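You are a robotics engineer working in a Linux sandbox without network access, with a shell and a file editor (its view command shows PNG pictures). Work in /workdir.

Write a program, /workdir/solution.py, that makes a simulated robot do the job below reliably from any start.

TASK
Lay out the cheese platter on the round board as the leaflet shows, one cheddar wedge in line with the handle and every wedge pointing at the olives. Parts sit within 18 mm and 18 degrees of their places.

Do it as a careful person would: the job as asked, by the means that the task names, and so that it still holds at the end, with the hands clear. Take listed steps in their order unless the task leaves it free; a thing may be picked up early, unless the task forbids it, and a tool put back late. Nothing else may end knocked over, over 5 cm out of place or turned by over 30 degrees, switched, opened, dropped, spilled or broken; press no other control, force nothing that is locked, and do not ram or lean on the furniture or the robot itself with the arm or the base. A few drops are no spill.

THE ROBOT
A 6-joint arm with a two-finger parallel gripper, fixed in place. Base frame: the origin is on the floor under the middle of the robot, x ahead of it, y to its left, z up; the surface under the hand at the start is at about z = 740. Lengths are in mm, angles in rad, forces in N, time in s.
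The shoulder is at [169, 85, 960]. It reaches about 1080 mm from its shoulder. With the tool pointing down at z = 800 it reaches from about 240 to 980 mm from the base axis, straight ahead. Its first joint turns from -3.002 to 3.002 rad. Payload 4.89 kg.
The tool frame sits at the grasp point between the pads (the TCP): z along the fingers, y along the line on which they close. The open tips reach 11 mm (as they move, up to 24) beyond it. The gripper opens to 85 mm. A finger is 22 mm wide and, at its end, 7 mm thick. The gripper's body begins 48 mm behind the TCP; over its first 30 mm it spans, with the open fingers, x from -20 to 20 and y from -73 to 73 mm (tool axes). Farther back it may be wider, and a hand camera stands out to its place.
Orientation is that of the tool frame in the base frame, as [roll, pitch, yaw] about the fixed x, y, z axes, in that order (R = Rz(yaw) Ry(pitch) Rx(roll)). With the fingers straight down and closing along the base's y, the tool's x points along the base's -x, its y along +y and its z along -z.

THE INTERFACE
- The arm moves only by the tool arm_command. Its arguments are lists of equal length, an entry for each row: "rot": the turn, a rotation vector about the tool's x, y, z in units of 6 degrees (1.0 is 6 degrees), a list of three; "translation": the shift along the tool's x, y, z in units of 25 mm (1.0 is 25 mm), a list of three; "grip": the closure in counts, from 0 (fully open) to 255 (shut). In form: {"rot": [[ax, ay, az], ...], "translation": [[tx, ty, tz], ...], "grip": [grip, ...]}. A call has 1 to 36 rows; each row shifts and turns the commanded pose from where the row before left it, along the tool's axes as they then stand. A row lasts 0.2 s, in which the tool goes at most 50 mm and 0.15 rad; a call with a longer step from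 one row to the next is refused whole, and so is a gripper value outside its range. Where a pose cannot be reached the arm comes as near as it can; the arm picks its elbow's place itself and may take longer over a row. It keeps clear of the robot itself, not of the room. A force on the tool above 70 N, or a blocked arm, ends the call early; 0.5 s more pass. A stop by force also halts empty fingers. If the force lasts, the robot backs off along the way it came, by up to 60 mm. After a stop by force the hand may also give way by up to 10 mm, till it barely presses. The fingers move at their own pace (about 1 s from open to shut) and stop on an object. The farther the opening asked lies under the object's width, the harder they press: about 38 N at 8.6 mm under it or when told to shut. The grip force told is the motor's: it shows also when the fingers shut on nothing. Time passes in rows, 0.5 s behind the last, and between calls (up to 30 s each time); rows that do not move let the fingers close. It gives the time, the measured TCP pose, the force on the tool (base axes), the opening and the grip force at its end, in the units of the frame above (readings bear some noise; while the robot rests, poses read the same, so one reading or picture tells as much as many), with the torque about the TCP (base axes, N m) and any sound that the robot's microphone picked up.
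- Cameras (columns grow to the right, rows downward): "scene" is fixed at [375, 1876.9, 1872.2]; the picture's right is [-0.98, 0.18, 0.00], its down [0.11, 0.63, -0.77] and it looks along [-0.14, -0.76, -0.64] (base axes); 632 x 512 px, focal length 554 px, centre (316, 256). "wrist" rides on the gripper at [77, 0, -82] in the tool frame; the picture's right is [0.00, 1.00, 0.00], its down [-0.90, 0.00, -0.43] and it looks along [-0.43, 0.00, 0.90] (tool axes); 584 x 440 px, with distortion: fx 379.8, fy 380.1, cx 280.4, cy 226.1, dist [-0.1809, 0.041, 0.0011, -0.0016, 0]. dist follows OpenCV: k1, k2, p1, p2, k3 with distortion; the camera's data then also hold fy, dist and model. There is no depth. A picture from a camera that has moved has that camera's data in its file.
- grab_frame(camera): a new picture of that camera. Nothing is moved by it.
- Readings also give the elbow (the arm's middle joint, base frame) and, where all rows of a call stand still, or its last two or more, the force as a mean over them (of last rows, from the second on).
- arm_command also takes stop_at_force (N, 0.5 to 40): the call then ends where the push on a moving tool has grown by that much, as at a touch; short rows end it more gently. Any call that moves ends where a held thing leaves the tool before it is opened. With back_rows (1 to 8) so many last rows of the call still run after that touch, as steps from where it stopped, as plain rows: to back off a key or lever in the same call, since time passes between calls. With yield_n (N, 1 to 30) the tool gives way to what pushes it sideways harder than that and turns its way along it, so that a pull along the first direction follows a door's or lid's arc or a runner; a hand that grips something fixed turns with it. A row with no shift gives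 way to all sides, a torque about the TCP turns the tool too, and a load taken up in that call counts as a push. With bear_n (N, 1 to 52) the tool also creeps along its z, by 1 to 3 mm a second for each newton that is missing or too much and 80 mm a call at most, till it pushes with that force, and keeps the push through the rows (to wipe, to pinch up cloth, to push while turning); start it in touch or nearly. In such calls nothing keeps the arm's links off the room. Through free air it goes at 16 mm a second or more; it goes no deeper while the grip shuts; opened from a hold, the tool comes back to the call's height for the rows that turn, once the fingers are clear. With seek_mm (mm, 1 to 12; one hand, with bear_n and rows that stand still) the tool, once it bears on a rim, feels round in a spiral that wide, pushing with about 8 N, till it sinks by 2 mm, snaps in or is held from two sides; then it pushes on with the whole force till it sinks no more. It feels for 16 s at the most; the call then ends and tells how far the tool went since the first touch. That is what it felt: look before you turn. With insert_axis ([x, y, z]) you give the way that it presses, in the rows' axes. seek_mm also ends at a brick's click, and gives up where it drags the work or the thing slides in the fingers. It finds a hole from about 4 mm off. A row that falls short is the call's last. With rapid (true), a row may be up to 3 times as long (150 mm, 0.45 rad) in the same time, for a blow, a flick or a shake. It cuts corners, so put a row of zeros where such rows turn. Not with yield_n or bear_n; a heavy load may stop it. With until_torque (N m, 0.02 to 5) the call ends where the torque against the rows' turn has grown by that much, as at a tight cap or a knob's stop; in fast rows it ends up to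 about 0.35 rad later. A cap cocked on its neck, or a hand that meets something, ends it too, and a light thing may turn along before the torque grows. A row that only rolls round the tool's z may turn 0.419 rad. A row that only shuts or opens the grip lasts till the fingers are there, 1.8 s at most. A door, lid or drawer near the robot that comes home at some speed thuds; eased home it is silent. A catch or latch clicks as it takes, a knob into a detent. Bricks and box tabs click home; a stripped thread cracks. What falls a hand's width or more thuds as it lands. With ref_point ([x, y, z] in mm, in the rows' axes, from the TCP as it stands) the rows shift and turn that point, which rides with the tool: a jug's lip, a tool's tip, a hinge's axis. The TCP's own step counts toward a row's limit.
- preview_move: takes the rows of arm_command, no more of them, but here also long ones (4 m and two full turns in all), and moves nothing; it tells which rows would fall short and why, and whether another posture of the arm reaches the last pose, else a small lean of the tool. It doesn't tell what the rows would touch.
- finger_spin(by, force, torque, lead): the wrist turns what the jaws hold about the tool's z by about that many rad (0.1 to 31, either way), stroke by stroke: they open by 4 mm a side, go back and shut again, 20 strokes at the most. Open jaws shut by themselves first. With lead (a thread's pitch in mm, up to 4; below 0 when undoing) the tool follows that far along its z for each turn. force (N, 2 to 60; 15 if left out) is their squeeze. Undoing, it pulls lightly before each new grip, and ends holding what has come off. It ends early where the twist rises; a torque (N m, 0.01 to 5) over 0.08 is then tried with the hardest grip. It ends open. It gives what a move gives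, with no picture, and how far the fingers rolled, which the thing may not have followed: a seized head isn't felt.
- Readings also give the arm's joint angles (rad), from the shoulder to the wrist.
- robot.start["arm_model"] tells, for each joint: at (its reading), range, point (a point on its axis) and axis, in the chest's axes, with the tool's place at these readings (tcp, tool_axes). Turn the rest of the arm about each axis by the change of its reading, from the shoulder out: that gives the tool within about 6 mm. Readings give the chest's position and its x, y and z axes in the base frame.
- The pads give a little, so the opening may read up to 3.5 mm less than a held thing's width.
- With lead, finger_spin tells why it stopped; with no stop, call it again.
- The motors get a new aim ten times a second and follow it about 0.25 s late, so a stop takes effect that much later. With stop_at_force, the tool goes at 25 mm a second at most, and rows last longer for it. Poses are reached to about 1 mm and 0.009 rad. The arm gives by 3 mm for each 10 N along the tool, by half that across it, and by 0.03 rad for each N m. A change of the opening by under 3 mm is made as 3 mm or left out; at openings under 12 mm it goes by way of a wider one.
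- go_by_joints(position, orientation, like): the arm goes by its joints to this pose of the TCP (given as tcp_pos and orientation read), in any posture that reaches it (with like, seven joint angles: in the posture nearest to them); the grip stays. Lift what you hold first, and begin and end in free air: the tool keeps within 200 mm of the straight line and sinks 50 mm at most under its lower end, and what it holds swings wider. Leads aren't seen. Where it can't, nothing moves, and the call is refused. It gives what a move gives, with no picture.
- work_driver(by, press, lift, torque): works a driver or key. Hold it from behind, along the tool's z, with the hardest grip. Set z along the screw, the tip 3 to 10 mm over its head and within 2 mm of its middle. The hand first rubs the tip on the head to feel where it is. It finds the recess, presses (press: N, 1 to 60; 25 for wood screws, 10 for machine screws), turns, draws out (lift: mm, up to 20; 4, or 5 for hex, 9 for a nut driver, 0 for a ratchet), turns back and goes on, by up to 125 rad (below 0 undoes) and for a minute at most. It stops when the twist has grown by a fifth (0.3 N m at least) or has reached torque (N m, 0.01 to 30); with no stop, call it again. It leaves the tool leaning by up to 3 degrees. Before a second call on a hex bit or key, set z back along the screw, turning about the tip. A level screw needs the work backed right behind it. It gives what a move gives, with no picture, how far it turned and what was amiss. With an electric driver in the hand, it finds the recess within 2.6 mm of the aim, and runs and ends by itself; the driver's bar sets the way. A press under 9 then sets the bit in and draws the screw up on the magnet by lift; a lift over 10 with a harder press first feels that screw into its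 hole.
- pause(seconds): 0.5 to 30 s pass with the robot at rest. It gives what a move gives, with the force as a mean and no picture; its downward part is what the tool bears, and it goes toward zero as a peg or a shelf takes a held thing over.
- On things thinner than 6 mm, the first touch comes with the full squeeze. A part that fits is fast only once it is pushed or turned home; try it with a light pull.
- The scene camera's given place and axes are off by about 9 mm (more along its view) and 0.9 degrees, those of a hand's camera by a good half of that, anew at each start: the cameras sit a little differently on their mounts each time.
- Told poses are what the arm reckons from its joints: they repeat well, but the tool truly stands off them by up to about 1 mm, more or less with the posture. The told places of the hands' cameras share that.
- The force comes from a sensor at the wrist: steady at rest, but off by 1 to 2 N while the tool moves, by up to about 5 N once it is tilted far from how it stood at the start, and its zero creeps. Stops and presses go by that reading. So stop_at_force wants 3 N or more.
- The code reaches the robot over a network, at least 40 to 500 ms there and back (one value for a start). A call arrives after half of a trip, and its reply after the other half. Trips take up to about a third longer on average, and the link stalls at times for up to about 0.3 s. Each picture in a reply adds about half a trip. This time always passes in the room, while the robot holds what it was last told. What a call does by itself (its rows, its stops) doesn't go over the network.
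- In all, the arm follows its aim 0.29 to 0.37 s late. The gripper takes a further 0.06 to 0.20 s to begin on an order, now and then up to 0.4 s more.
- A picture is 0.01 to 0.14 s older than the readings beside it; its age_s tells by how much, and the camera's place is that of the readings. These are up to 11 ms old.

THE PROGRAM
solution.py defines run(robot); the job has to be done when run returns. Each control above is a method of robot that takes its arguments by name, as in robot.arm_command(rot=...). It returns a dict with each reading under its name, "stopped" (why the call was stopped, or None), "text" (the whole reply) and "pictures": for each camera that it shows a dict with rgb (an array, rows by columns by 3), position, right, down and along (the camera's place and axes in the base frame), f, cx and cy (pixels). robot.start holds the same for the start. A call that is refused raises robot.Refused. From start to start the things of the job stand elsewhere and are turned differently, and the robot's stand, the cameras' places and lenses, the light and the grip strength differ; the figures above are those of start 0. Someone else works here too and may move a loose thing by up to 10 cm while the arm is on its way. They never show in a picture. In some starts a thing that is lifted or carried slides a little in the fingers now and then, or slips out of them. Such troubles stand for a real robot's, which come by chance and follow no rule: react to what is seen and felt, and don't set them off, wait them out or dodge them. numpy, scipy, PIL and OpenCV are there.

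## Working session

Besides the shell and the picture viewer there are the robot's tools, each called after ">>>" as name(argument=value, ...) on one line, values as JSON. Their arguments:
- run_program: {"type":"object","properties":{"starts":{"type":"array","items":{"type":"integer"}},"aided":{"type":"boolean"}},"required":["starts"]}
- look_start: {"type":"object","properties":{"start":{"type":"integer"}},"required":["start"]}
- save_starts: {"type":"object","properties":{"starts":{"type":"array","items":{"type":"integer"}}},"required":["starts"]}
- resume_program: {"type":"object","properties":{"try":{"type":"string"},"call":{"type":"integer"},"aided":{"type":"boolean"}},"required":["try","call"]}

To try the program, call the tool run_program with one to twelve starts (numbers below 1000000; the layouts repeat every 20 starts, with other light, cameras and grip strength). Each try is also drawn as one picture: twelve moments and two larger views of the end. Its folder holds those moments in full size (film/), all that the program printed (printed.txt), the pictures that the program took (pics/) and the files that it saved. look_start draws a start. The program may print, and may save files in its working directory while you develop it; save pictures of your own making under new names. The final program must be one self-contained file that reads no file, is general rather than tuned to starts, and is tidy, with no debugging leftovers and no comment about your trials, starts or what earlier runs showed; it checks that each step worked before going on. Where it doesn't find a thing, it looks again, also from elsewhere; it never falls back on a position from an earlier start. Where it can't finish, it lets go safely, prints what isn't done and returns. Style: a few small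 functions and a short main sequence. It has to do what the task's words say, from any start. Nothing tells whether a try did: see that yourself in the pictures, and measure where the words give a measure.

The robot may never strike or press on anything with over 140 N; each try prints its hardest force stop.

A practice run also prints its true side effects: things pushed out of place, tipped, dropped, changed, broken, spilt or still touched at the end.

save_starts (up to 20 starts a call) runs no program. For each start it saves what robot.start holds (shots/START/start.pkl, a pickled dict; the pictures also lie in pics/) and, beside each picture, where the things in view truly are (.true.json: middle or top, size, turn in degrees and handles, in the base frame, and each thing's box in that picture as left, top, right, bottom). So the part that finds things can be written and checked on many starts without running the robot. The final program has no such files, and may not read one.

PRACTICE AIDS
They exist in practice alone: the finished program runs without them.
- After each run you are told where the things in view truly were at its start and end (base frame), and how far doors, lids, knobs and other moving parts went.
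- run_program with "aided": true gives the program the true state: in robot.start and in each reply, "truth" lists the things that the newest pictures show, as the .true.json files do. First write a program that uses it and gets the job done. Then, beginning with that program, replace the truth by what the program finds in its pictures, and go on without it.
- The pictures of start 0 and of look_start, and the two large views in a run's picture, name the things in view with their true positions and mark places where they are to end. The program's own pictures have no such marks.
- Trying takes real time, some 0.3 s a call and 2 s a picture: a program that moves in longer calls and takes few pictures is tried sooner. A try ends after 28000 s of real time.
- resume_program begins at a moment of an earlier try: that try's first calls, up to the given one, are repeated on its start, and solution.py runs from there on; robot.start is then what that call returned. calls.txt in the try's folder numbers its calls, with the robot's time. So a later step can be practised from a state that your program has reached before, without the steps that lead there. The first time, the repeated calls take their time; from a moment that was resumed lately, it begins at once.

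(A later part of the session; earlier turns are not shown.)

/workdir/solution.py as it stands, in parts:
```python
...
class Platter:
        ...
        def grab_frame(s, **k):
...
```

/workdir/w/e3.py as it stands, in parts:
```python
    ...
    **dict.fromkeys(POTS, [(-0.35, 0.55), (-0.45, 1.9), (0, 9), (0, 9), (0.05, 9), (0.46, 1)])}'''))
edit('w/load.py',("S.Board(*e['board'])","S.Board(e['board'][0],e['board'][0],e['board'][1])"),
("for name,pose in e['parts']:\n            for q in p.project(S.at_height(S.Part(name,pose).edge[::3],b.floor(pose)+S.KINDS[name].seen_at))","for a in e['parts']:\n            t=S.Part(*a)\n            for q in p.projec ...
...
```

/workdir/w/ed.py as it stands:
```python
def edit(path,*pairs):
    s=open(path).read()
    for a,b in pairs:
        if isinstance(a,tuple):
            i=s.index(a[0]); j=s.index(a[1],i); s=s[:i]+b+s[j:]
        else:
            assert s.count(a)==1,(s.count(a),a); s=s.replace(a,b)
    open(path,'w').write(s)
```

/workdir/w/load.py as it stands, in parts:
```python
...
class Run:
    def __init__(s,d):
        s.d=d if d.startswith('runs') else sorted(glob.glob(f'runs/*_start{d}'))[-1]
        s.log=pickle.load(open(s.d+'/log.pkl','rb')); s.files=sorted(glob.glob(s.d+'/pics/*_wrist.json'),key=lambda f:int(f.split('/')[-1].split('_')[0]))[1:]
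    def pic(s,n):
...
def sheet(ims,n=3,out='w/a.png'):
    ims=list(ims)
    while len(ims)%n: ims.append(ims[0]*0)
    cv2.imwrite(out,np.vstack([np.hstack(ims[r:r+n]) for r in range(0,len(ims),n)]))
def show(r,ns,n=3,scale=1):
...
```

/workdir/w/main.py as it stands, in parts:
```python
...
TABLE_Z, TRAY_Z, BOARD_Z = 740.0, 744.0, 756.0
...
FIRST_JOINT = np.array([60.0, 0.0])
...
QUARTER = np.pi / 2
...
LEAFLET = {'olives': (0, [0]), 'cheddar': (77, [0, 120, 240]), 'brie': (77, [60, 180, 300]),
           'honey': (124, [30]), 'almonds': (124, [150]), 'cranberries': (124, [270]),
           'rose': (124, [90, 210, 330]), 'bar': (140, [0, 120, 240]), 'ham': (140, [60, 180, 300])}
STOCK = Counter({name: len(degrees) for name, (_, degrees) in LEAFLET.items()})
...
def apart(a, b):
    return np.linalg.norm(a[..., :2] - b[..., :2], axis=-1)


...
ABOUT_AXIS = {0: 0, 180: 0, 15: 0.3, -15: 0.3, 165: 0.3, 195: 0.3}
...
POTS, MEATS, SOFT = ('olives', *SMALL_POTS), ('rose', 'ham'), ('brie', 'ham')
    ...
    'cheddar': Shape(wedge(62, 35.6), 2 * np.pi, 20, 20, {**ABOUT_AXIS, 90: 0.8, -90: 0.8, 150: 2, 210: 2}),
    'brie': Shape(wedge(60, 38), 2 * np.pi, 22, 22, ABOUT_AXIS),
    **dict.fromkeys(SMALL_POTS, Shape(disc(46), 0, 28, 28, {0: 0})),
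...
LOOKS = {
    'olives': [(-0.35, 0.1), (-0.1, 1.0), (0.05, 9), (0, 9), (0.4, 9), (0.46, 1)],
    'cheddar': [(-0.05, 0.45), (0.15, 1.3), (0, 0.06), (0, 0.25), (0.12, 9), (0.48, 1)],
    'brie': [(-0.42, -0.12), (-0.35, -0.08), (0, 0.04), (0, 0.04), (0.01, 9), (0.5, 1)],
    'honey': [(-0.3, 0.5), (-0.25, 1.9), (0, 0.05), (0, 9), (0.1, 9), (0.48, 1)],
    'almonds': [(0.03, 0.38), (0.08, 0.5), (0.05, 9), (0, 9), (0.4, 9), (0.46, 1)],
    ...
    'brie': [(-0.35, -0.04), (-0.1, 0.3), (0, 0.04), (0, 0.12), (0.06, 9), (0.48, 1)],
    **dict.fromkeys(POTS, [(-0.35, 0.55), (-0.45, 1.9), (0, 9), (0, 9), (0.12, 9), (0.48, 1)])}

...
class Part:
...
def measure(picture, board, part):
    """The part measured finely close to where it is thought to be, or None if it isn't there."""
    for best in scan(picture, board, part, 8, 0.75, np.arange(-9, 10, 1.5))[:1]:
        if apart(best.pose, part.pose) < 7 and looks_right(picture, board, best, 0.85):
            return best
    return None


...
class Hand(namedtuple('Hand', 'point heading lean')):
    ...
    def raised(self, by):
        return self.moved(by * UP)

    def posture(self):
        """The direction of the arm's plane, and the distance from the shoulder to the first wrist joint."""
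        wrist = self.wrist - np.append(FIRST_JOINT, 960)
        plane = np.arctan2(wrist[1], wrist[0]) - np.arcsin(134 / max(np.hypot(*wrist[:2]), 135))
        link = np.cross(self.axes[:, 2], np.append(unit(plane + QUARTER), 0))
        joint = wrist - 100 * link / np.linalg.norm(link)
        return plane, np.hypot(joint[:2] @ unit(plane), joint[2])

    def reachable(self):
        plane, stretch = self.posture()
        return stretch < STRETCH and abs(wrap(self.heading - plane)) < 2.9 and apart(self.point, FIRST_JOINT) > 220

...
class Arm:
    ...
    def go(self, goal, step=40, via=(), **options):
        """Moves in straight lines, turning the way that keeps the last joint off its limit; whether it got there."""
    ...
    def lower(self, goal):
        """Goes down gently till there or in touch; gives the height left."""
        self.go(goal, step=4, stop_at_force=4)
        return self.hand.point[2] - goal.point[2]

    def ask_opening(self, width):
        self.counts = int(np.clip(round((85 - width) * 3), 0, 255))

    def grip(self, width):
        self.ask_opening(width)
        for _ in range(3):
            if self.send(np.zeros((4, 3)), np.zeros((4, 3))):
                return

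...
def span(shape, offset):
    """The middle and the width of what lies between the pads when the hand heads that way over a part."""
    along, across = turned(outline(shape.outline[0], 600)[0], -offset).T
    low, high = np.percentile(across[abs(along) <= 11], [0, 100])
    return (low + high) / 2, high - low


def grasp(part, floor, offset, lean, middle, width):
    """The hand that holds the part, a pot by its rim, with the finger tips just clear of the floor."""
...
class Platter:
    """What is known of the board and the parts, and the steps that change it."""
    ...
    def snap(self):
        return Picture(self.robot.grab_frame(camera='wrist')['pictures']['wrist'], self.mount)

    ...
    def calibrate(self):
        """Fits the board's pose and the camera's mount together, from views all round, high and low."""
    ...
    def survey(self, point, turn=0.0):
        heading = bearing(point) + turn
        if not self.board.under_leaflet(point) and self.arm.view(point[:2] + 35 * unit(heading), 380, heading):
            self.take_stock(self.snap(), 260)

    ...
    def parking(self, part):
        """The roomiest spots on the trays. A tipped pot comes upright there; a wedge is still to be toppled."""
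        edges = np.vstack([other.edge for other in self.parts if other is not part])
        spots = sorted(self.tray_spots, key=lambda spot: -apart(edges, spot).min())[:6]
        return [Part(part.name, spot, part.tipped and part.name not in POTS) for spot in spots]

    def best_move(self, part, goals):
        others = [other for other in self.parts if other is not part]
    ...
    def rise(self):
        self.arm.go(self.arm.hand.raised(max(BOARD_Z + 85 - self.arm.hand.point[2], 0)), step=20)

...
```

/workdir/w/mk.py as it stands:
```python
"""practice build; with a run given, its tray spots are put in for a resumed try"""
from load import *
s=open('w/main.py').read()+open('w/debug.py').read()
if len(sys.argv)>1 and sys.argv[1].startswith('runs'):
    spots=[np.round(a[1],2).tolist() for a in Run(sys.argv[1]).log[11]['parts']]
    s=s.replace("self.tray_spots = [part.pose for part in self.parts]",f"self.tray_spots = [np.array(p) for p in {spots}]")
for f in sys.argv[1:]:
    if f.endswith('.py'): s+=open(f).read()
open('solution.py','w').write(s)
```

```bash
cd /workdir; export OMP_NUM_THREADS=1 OPENBLAS_NUM_THREADS=1; cut -c1-160 runs/021_start29/log.txt | sed -n '3,9p;18,32p;42,62p'; ls runs/021_start29/pics | head -3; cat > w/t20.py <<'E'
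from load import *
r=Run('runs/021_start29')
print(len(r.files),len(r.log)); r.files=r.files[-len(r.log):] if len(r.files)>=len(r.log) else r.files
show(r,[27,28,30,49,50,51],3,.8)
E
python w/t20.py
```

```text
 814.4 #10 survey [840.8 121. ] oli0 che0 bri0 hon0 alm0 cra0 ros0 bar3 ham0
 822.8 #11 survey [ 375.1 -346.6] oli0 che0 bri0 hon0 alm0 cra0 ros3 bar3 ham3
 830.4 #12 survey [ 608.  -112.8   -0.8] oli1 che3 bri3 hon2* alm0 cra0 ros3 bar3 ham3
 864.0 #13 survey [ 608.  -112.8   -0.8] oli1 che3 bri3 hon2* alm0 cra0 ros3 bar3 ham3
 895.9 #14 survey [ 608.  -112.8   -0.8] oli1 che3 bri3 hon2* alm0 cra0 ros3 bar3 ham3
 924.3 #15 survey [ 608.  -112.8] oli1 che3 bri3 hon2* alm0 cra0 ros3 bar3 ham3
 949.1 #16 survey [452.1  42.5] oli1 che3 bri3 hon2* alm0 cra0 ros3 bar3 ham3
1167.7 #25 survey [961.2  71.8] oli1 che3 bri3 hon1 alm1* cra0 ros3 bar3 ham3
1183.3 #26 survey [ 424.8 -466.7] oli1 che3 bri3 hon1 alm1* cra1* ros3 bar3 ham3
1199.8 #28 TIPPED almonds [ 379.7 -412.6   16.5] d [ 0.8 -0.8  4.5] fit 0.69 perch 0.0 cost 0.42 w 46.0 lean 8 420
1206.7 #28 pick almonds [0.2 0.5 0.3] 45.2 16.5
1220.9 #28 stop stopped in row 9: the force on the tool changed by [789.  62. 773.] [1.3 0.6 0.2] 45.2 16.8
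1220.9 #28 carry [ 0.7 -0.6  2.3] 45.2 16.8
1227.6 #29 check oli1 che3 bri3 hon1 alm1 cra1* ros3 bar3 ham3 worst ('cheddar', 3.5)
1235.8 #30 LOST at hover almonds [789.   63.    5.6]
1240.1 #31 CHECK oli1 che3 bri3 hon1 alm0 cra1* ros3 bar3 ham3 worst ('cheddar', 3.3)
1257.8 #32 survey [789.   61.6 832.8] oli1 che3 bri3 hon1 alm0 cra2* ros3 bar3 ham3
1274.7 #33 survey [789.   61.6 832.8] oli1 che3 bri3 hon1 alm0 cra2* ros3 bar3 ham3
1293.3 #34 survey [789.   61.6 832.8] oli1 che3 bri3 hon1 alm0 cra2* ros3 bar3 ham3
1307.8 #35 survey [840.8 121. ] oli1 che3 bri3 hon1 alm0 cra2* ros3 bar3 ham3
1326.6 #36 survey [840.8 121. ] oli1 che3 bri3 hon1 alm0 cra2* ros3 bar3 ham3
1345.5 #37 survey [840.8 121. ] oli1 che3 bri3 hon1 alm0 cra2* ros3 bar3 ham3
1505.0 #47 survey [ 424.8 -466.7] oli1 che3 bri3 hon1 alm1* cra1 ros3 bar3 ham3
1523.4 #50 TIPPED almonds [ 478.5 -323.7   10.5] d [ 0.8 -2.2  3. ] fit 0.68 perch 0.0 cost 0.45 w 46.0 lean 8 440
1530.2 #50 pick almonds [-0.2 -0.3 -0.2] 45.6 16.2
1538.8 #50 stop stopped in row 9: the force on the tool changed by [ 446. -302.  772.] [ 1.4 -0.5  3.4] 45.6 17.0
1538.8 #50 carry [ 1.1 -0.6  1.4] 45.6 17.0
1546.9 #51 check oli1 che3 bri3 hon1 alm1 cra1 ros3 bar3 ham3 worst ('cheddar', 3.3)
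1555.7 #53 approach almonds [ 445. -302.    0.] d [ 2.2 -2.2  0. ] fit 0.54 perch 0.0 cost 0.05 w 46.0 lean 0 377
1562.8 #53 pick almonds [0.5 0.4 0.2] 45.6 16.6
1571.4 #53 carry [ 0.3 -0.1  0.4] 45.6 16.5
1579.0 #54 check oli1 che3 bri3 hon1 alm1 cra1 ros3 bar3 ham3 worst ('cheddar', 3.0)
1588.0 #56 approach cranberries [792.3  65.1   0. ] d [ 0.  -0.8  0. ] fit 0.58 perch 0.0 cost 0.02 w 46.0 lean 0 625
1594.8 #56 pick cranberries [-0.5 -0.3  0.4] 45.6 17.2
1605.3 #56 stop stopped in row 7: the force on the tool changed by [ 520. -200.  781.] [-0.6  0.2  1.9] 45.6 17.3
1605.3 #56 carry [0.  0.1 0.8] 45.6 17.3
1611.8 #57 check oli1 che3 bri3 hon1 alm1 cra1 ros3 bar3 ham3 worst ('cheddar', 3.3)
1621.3 #59 approach rose [ 380.9 -246.7    0. ] d [ 1.5 -3.   0. ] fit 0.72 perch 0.0 cost 0.09 w 34.0 lean 0 290
1628.1 #59 pick rose [ 0.5 -0.   1.3] 33.6 17.2
1634.5 #59 carry [ 0.1 -0.9  1.5] 33.6 16.9
1641.9 #60 check oli1 che3 bri3 hon1 alm1 cra1 ros3 bar3 ham3 worst ('cheddar', 3.3)
1651.1 #62 approach rose [ 332.1 -304.2    0. ] d [ 2.2 -1.5  0. ] fit 0.74 perch 0.0 cost 0.06 w 34.0 lean 0 293
1658.0 #62 pick rose [ 0.1  0.2 -0.2] 33.6 16.6
311_wrist.json
311_wrist.png
313_wrist.json
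83 84
```

View /workdir/w/a.png

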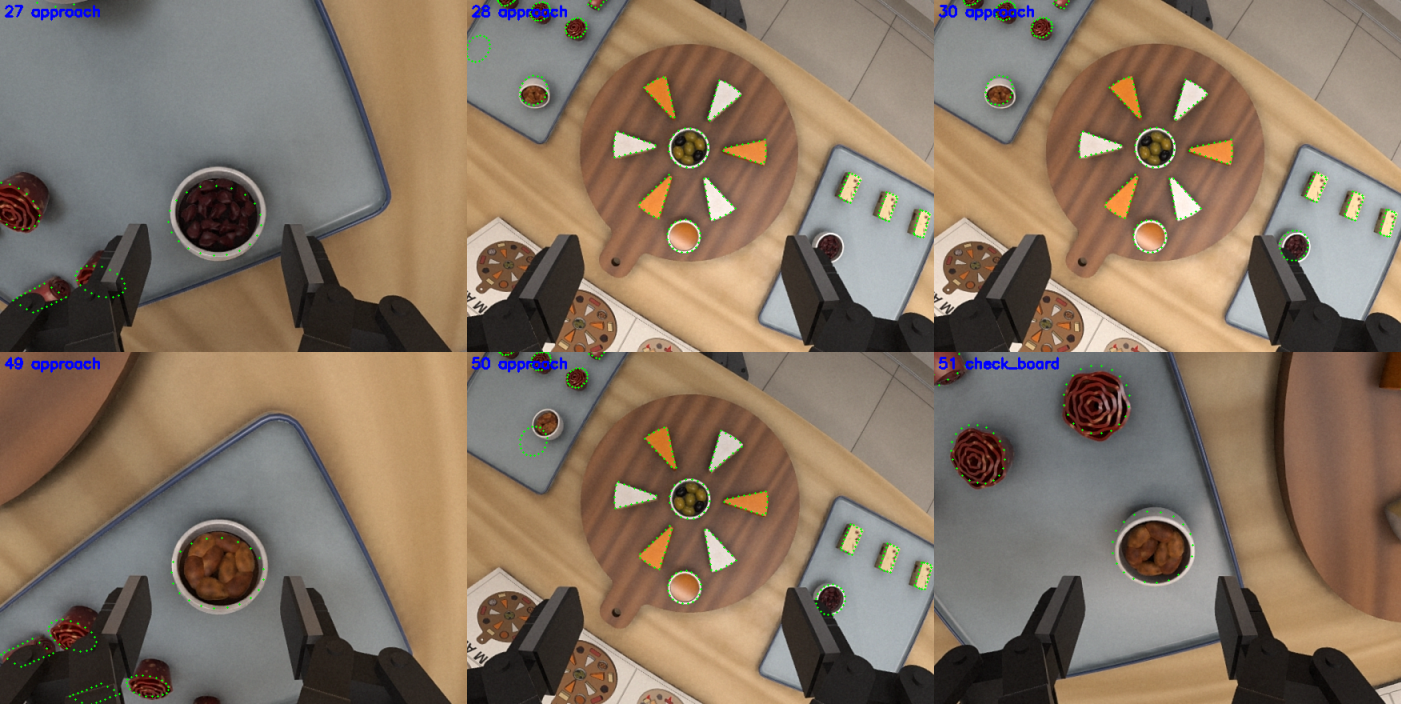

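```bash
cd /workdir; export OMP_NUM_THREADS=1 OPENBLAS_NUM_THREADS=1; cat > w/e5.py <<'E'
from ed import edit
edit('w/main.py',
("    **dict.fromkeys(POTS, [(-0.35, 0.55), (-0.45, 1.9), (0, 9), (0, 9), (0.12, 9), (0.48, 1)])}","    **{name: LOOKS[name][:2] + [(0, 9), (0, 9), (0.12, 9), (0.48, 1)] for name in POTS}}"),
('''        """The roomiest spots on the trays. A tipped pot comes upright there; a wedge is still to be toppled."""''','''        """The free spots on the trays. A tipped pot comes upright there; a wedge is still to be toppled."""'''),
('''        spots = sorted(self.tray_spots, key=lambda spot: -apart(edges, spot).min())[:6]
        return [Part(part.name, spot, part.tipped and part.name not in POTS) for spot in spots]
''','''        return [Part(part.name, spot, part.tipped and part.name not in POTS)
                for spot in self.tray_spots if apart(edges, spot).min() > 45]
'''))
edit('w/load.py',("key=lambda f:int(f.split('/')[-1].split('_')[0]))[1:]","key=lambda f:int(f.split('/')[-1].split('_')[0]))[-len(s.log):]"))
E
PYTHONPATH=w python w/e5.py; cat > w/stop.py <<'E'

LEAFLET_ALL = dict(LEAFLET)
_lk = Platter.lay_kind
def _lay_kind(s, name):
    if name in ('olives', 'cheddar', 'brie'): _lk(s, name)
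Platter.lay_kind = _lay_kind
E
python w/mk.py runs/019_start29 w/stop.py; python -c "import solution"
```

```text
(no output)
```

>>> resume_program(try="019_start29", call=49, aided=true)

```text
start 29: the program ran to its end; ended at 1235 s after 415 calls; force stops 0; side effects: none; picture: runs/022_start29/film.png
truly, at the start (base frame, mm): round board middle [629.0, -134.0, 748.0], turned -135.0 degrees; small olive bowl middle [444.0, -400.0, 761.0], turned -130.0 degrees; thick cheddar wedge middle [956.0, 126.0, 754.0], turned -35.0 degrees; thick brie wedge middle [876.0, 183.0, 755.0], turned -32.0 degrees; cranberry cheese bar middle [798.0, 238.0, 753.0], turned -120.0 degrees; ham roll middle [326.0, -202.0, 753.0], turned -133.0 degrees; honey pot middle [445.0, -304.0, 758.0], turned -130.0 degrees; salami rose middle [382.0, -250.0, 756.0], turned -130.0 degrees; thick cheddar wedge middle [913.0, 66.0, 754.0], turned -31.0 degrees; thick brie wedge middle [833.0, 123.0, 755.0], turned -35.0 degrees; cranberry cheese bar middle [755.0, 178.0, 753.0], turned -124.0 degrees; ham roll middle [278.0, -259.0, 753.0], turned -130.0 degrees; almond pot middle [388.0, -353.0, 758.0], turned -130.0 degrees; salami rose middle [334.0, -307.0, 756.0], turned -80.0 degrees; thick cheddar wedge middle [870.0, 6.0, 754.0], turned -27.0 degrees; thick brie wedge middle [790.0, 63.0, 755.0], turned -38.0 degrees
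truly, at the end (base frame, mm): round board middle [629.0, -134.0, 748.0], turned -135.0 degrees; small olive bowl middle [609.0, -114.0, 773.0], turned -100.0 degrees; thick cheddar wedge middle [958.0, 125.0, 754.0], turned -35.0 degrees; thick brie wedge middle [553.0, -58.0, 767.0], turned 135.0 degrees; cranberry cheese bar middle [798.0, 238.0, 753.0], turned -120.0 degrees; ham roll middle [326.0, -202.0, 753.0], turned -133.0 degrees; honey pot middle [445.0, -304.0, 758.0], turned -130.0 degrees; salami rose middle [382.0, -250.0, 756.0], turned -130.0 degrees; thick cheddar wedge middle [628.0, -38.0, 766.0], turned 75.0 degrees; thick brie wedge middle [589.0, -188.0, 767.0], turned -105.0 degrees; cranberry cheese bar middle [755.0, 178.0, 753.0], turned -124.0 degrees; ham roll middle [278.0, -259.0, 753.0], turned -130.0 degrees; almond pot middle [388.0, -353.0, 758.0], turned -130.0 degrees; salami rose middle [334.0, -307.0, 756.0], turned -80.0 degrees; thick cheddar wedge middle [664.0, -168.0, 766.0], turned -45.0 degrees; thick brie wedge middle [683.0, -93.0, 767.0], turned 16.0 degrees
Not in place: cheddar, honey, almonds, cranberries, rose, rose, rose, bar, bar, bar, ham, ham, ham
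 350.0 #28 TIPPED cheddar [935.2 126.9   1.5] d [0. 0. 0.] fit 0.68 perch 0.0 cost 0.05 w 20.0 lean 0 776
 371.1 #28 TOPPLE cheddar [953.5 127.3 324.9]
 374.9 #29 CHECK oli1 che2 bri3 hon1 alm1 cra1 ros3 bar3 ham3 worst ('cheddar', 2.2)
 400.6 #32 TIPPED cheddar [954.2 126.2 325.5] d [ 0.8  0.8 -1.5] fit 0.64 perch 0.0 cost 0.1 w 20.0 lean 0 796
 421.6 #32 TOPPLE cheddar [953.5 127.3 324.9]
 451.0 #36 TIPPED cheddar [953.1 127.3 325.5] d [ 0.8  0.8 -1.5] fit 0.65 perch 0.0 cost 0.1 w 20.0 lean 0 795 33 events
time 1234.1 cpu 378 pics 99 worst [('cheddar', 2.5), ('brie', 2.1), ('brie', 1.5)]
```

```bash
cd /workdir; export OMP_NUM_THREADS=1 OPENBLAS_NUM_THREADS=1; cut -c1-160 runs/022_start29/log.txt | grep -v ' check ' | sed -n '3,40p' | grep -A12 -B2 TIPPED; python w/mk.py runs/020_start24 w/stop.py
```

```text
 325.1 #25 pick cheddar [ 0.3 -0.3  0.2] 25.6 17.1
 333.8 #25 carry [-0.3  0.3  0.4] 25.6 17.1
 350.0 #28 TIPPED cheddar [935.2 126.9   1.5] d [0. 0. 0.] fit 0.68 perch 0.0 cost 0.05 w 20.0 lean 0 776
 356.8 #28 pick cheddar [-0.8  0.5 -0.9] 19.6 16.2
 363.0 #28 carry [-0.  -0.1 -0.4] 19.6 16.6
 371.1 #28 TOPPLE cheddar [953.5 127.3 324.9]
 374.9 #29 CHECK oli1 che2 bri3 hon1 alm1 cra1 ros3 bar3 ham3 worst ('cheddar', 2.2)
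 386.9 #30 survey [958.8 137.2 840.6] oli1 che3* bri3 hon1 alm1 cra1 ros3 bar3 ham3
 400.6 #32 TIPPED cheddar [954.2 126.2 325.5] d [ 0.8  0.8 -1.5] fit 0.64 perch 0.0 cost 0.1 w 20.0 lean 0 796
 407.4 #32 pick cheddar [-0.  -0.3 -0.3] 20.0 16.8
 412.8 #32 carry [ 0.6 -0.7 -0.2] 20.0 17.6
 421.6 #32 TOPPLE cheddar [953.5 127.3 324.9]
 437.3 #34 survey [959.3 138.  841.5] oli1 che3* bri3 hon1 alm1 cra1 ros3 bar3 ham3
 451.0 #36 TIPPED cheddar [953.1 127.3 325.5] d [ 0.8  0.8 -1.5] fit 0.65 perch 0.0 cost 0.1 w 20.0 lean 0 795
 457.8 #36 pick cheddar [-0.7 -0.8  0.9] 20.0 17.2
 463.2 #36 carry [-0.2 -0.1  1.9] 20.0 17.8
 471.4 #36 TOPPLE cheddar [953.5 127.3 324.9]
 484.7 #38 survey [956.7 137.5 840.4] oli1 che3* bri3 hon1 alm1 cra1 ros3 bar3 ham3
 498.1 #40 TIPPED cheddar [953.8 126.7 325.5] d [ 0.8  0.8 -1.5] fit 0.65 perch 0.0 cost 0.1 w 20.0 lean 0 795
 504.9 #40 pick cheddar [ 0.2 -0.3  0.1] 19.6 17.0
 510.4 #40 carry [ 0.2  0.2 -0.2] 19.6 17.6
 519.4 #40 TOPPLE cheddar [953.5 127.3 324.9]
```

>>> resume_program(try="020_start24", call=157, aided=true)

```text
start 24: the program ran to its end; ended at 686 s after 215 calls; force stops 0; side effects: none; picture: runs/023_start24/film.png
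truly, at the start (base frame, mm): round board middle [629.0, -205.0, 748.0], turned -135.0 degrees; small olive bowl middle [460.0, -481.0, 761.0], turned -133.0 degrees; thick cheddar wedge middle [948.0, 51.0, 754.0], turned -41.0 degrees; thick brie wedge middle [874.0, 116.0, 755.0], turned -38.0 degrees; cranberry cheese bar middle [803.0, 178.0, 753.0], turned -126.0 degrees; ham roll middle [353.0, -277.0, 753.0], turned -136.0 degrees; honey pot middle [467.0, -385.0, 758.0], turned -133.0 degrees; salami rose middle [407.0, -328.0, 756.0], turned -133.0 degrees; thick cheddar wedge middle [899.0, -5.0, 754.0], turned -37.0 degrees; thick brie wedge middle [826.0, 60.0, 755.0], turned -41.0 degrees; cranberry cheese bar middle [754.0, 122.0, 753.0], turned -130.0 degrees; ham roll middle [302.0, -331.0, 753.0], turned -133.0 degrees; almond pot middle [407.0, -430.0, 758.0], turned -133.0 degrees; salami rose middle [356.0, -382.0, 756.0], turned -83.0 degrees; thick cheddar wedge middle [851.0, -60.0, 754.0], turned -33.0 degrees; thick brie wedge middle [777.0, 4.0, 755.0], turned -44.0 degrees
truly, at the end (base frame, mm): round board middle [629.0, -205.0, 748.0], turned -135.0 degrees; small olive bowl middle [609.0, -184.0, 773.0], turned -119.0 degrees; thick cheddar wedge middle [532.0, -206.0, 766.0], turned -166.0 degrees; thick brie wedge middle [681.0, -157.0, 766.0], turned 17.0 degrees; cranberry cheese bar middle [803.0, 178.0, 753.0], turned -126.0 degrees; ham roll middle [353.0, -277.0, 753.0], turned -136.0 degrees; honey pot middle [467.0, -385.0, 758.0], turned -133.0 degrees; salami rose middle [407.0, -328.0, 756.0], turned -133.0 degrees; thick cheddar wedge middle [630.0, -110.0, 766.0], turned 75.0 degrees; thick brie wedge middle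 [695.0, -183.0, 767.0], turned 15.0 degrees; cranberry cheese bar middle [754.0, 122.0, 753.0], turned -130.0 degrees; ham roll middle [302.0, -331.0, 753.0], turned -133.0 degrees; almond pot middle [407.0, -430.0, 758.0], turned -133.0 degrees; salami rose middle [356.0, -382.0, 756.0], turned -83.0 degrees; thick cheddar wedge middle [664.0, -239.0, 766.0], turned -45.0 degrees; thick brie wedge middle [745.0, -67.0, 751.0], turned -20.0 degrees
Not in place: brie, brie, brie, honey, almonds, cranberries, rose, rose, rose, bar, bar, bar, ham, ham, ham
 409.2 #17 BLOCKED brie [ 695.6 -182.4    0.3] by brie 2.0 -> ('brie', array([ 589.8, -257.9,    4.5]))
 409.2 #17 BLOCKED brie [ 676.4 -157.6    0.3] by brie 3.5 -> ('brie', array([ 589.8, -257.9,    4.5]))
 417.9 #19 PICK failed brie [-0.6 -0.5 30.4] 41.6 0.6
 422.8 #20 CHECK oli1 che3 bri3* hon1 alm1 cra1 ros3 bar3 ham3 worst ('brie', inf)
 422.8 #20 BLOCKED brie [ 696.4 -182.4    0.3] by brie 2.5 -> ('brie', array([ 589.7, -258.1,    4.5]))
 422.8 #20 BLOCKED brie [ 676.4 -157.6    0.3] by brie 3.3 -> ('brie', array([ 589.7, -258.1,    4.5])) 71 events
time 686.2 cpu 96 pics 71 worst [('brie', inf), ('brie', 22.1), ('cheddar', 3.0)]
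```

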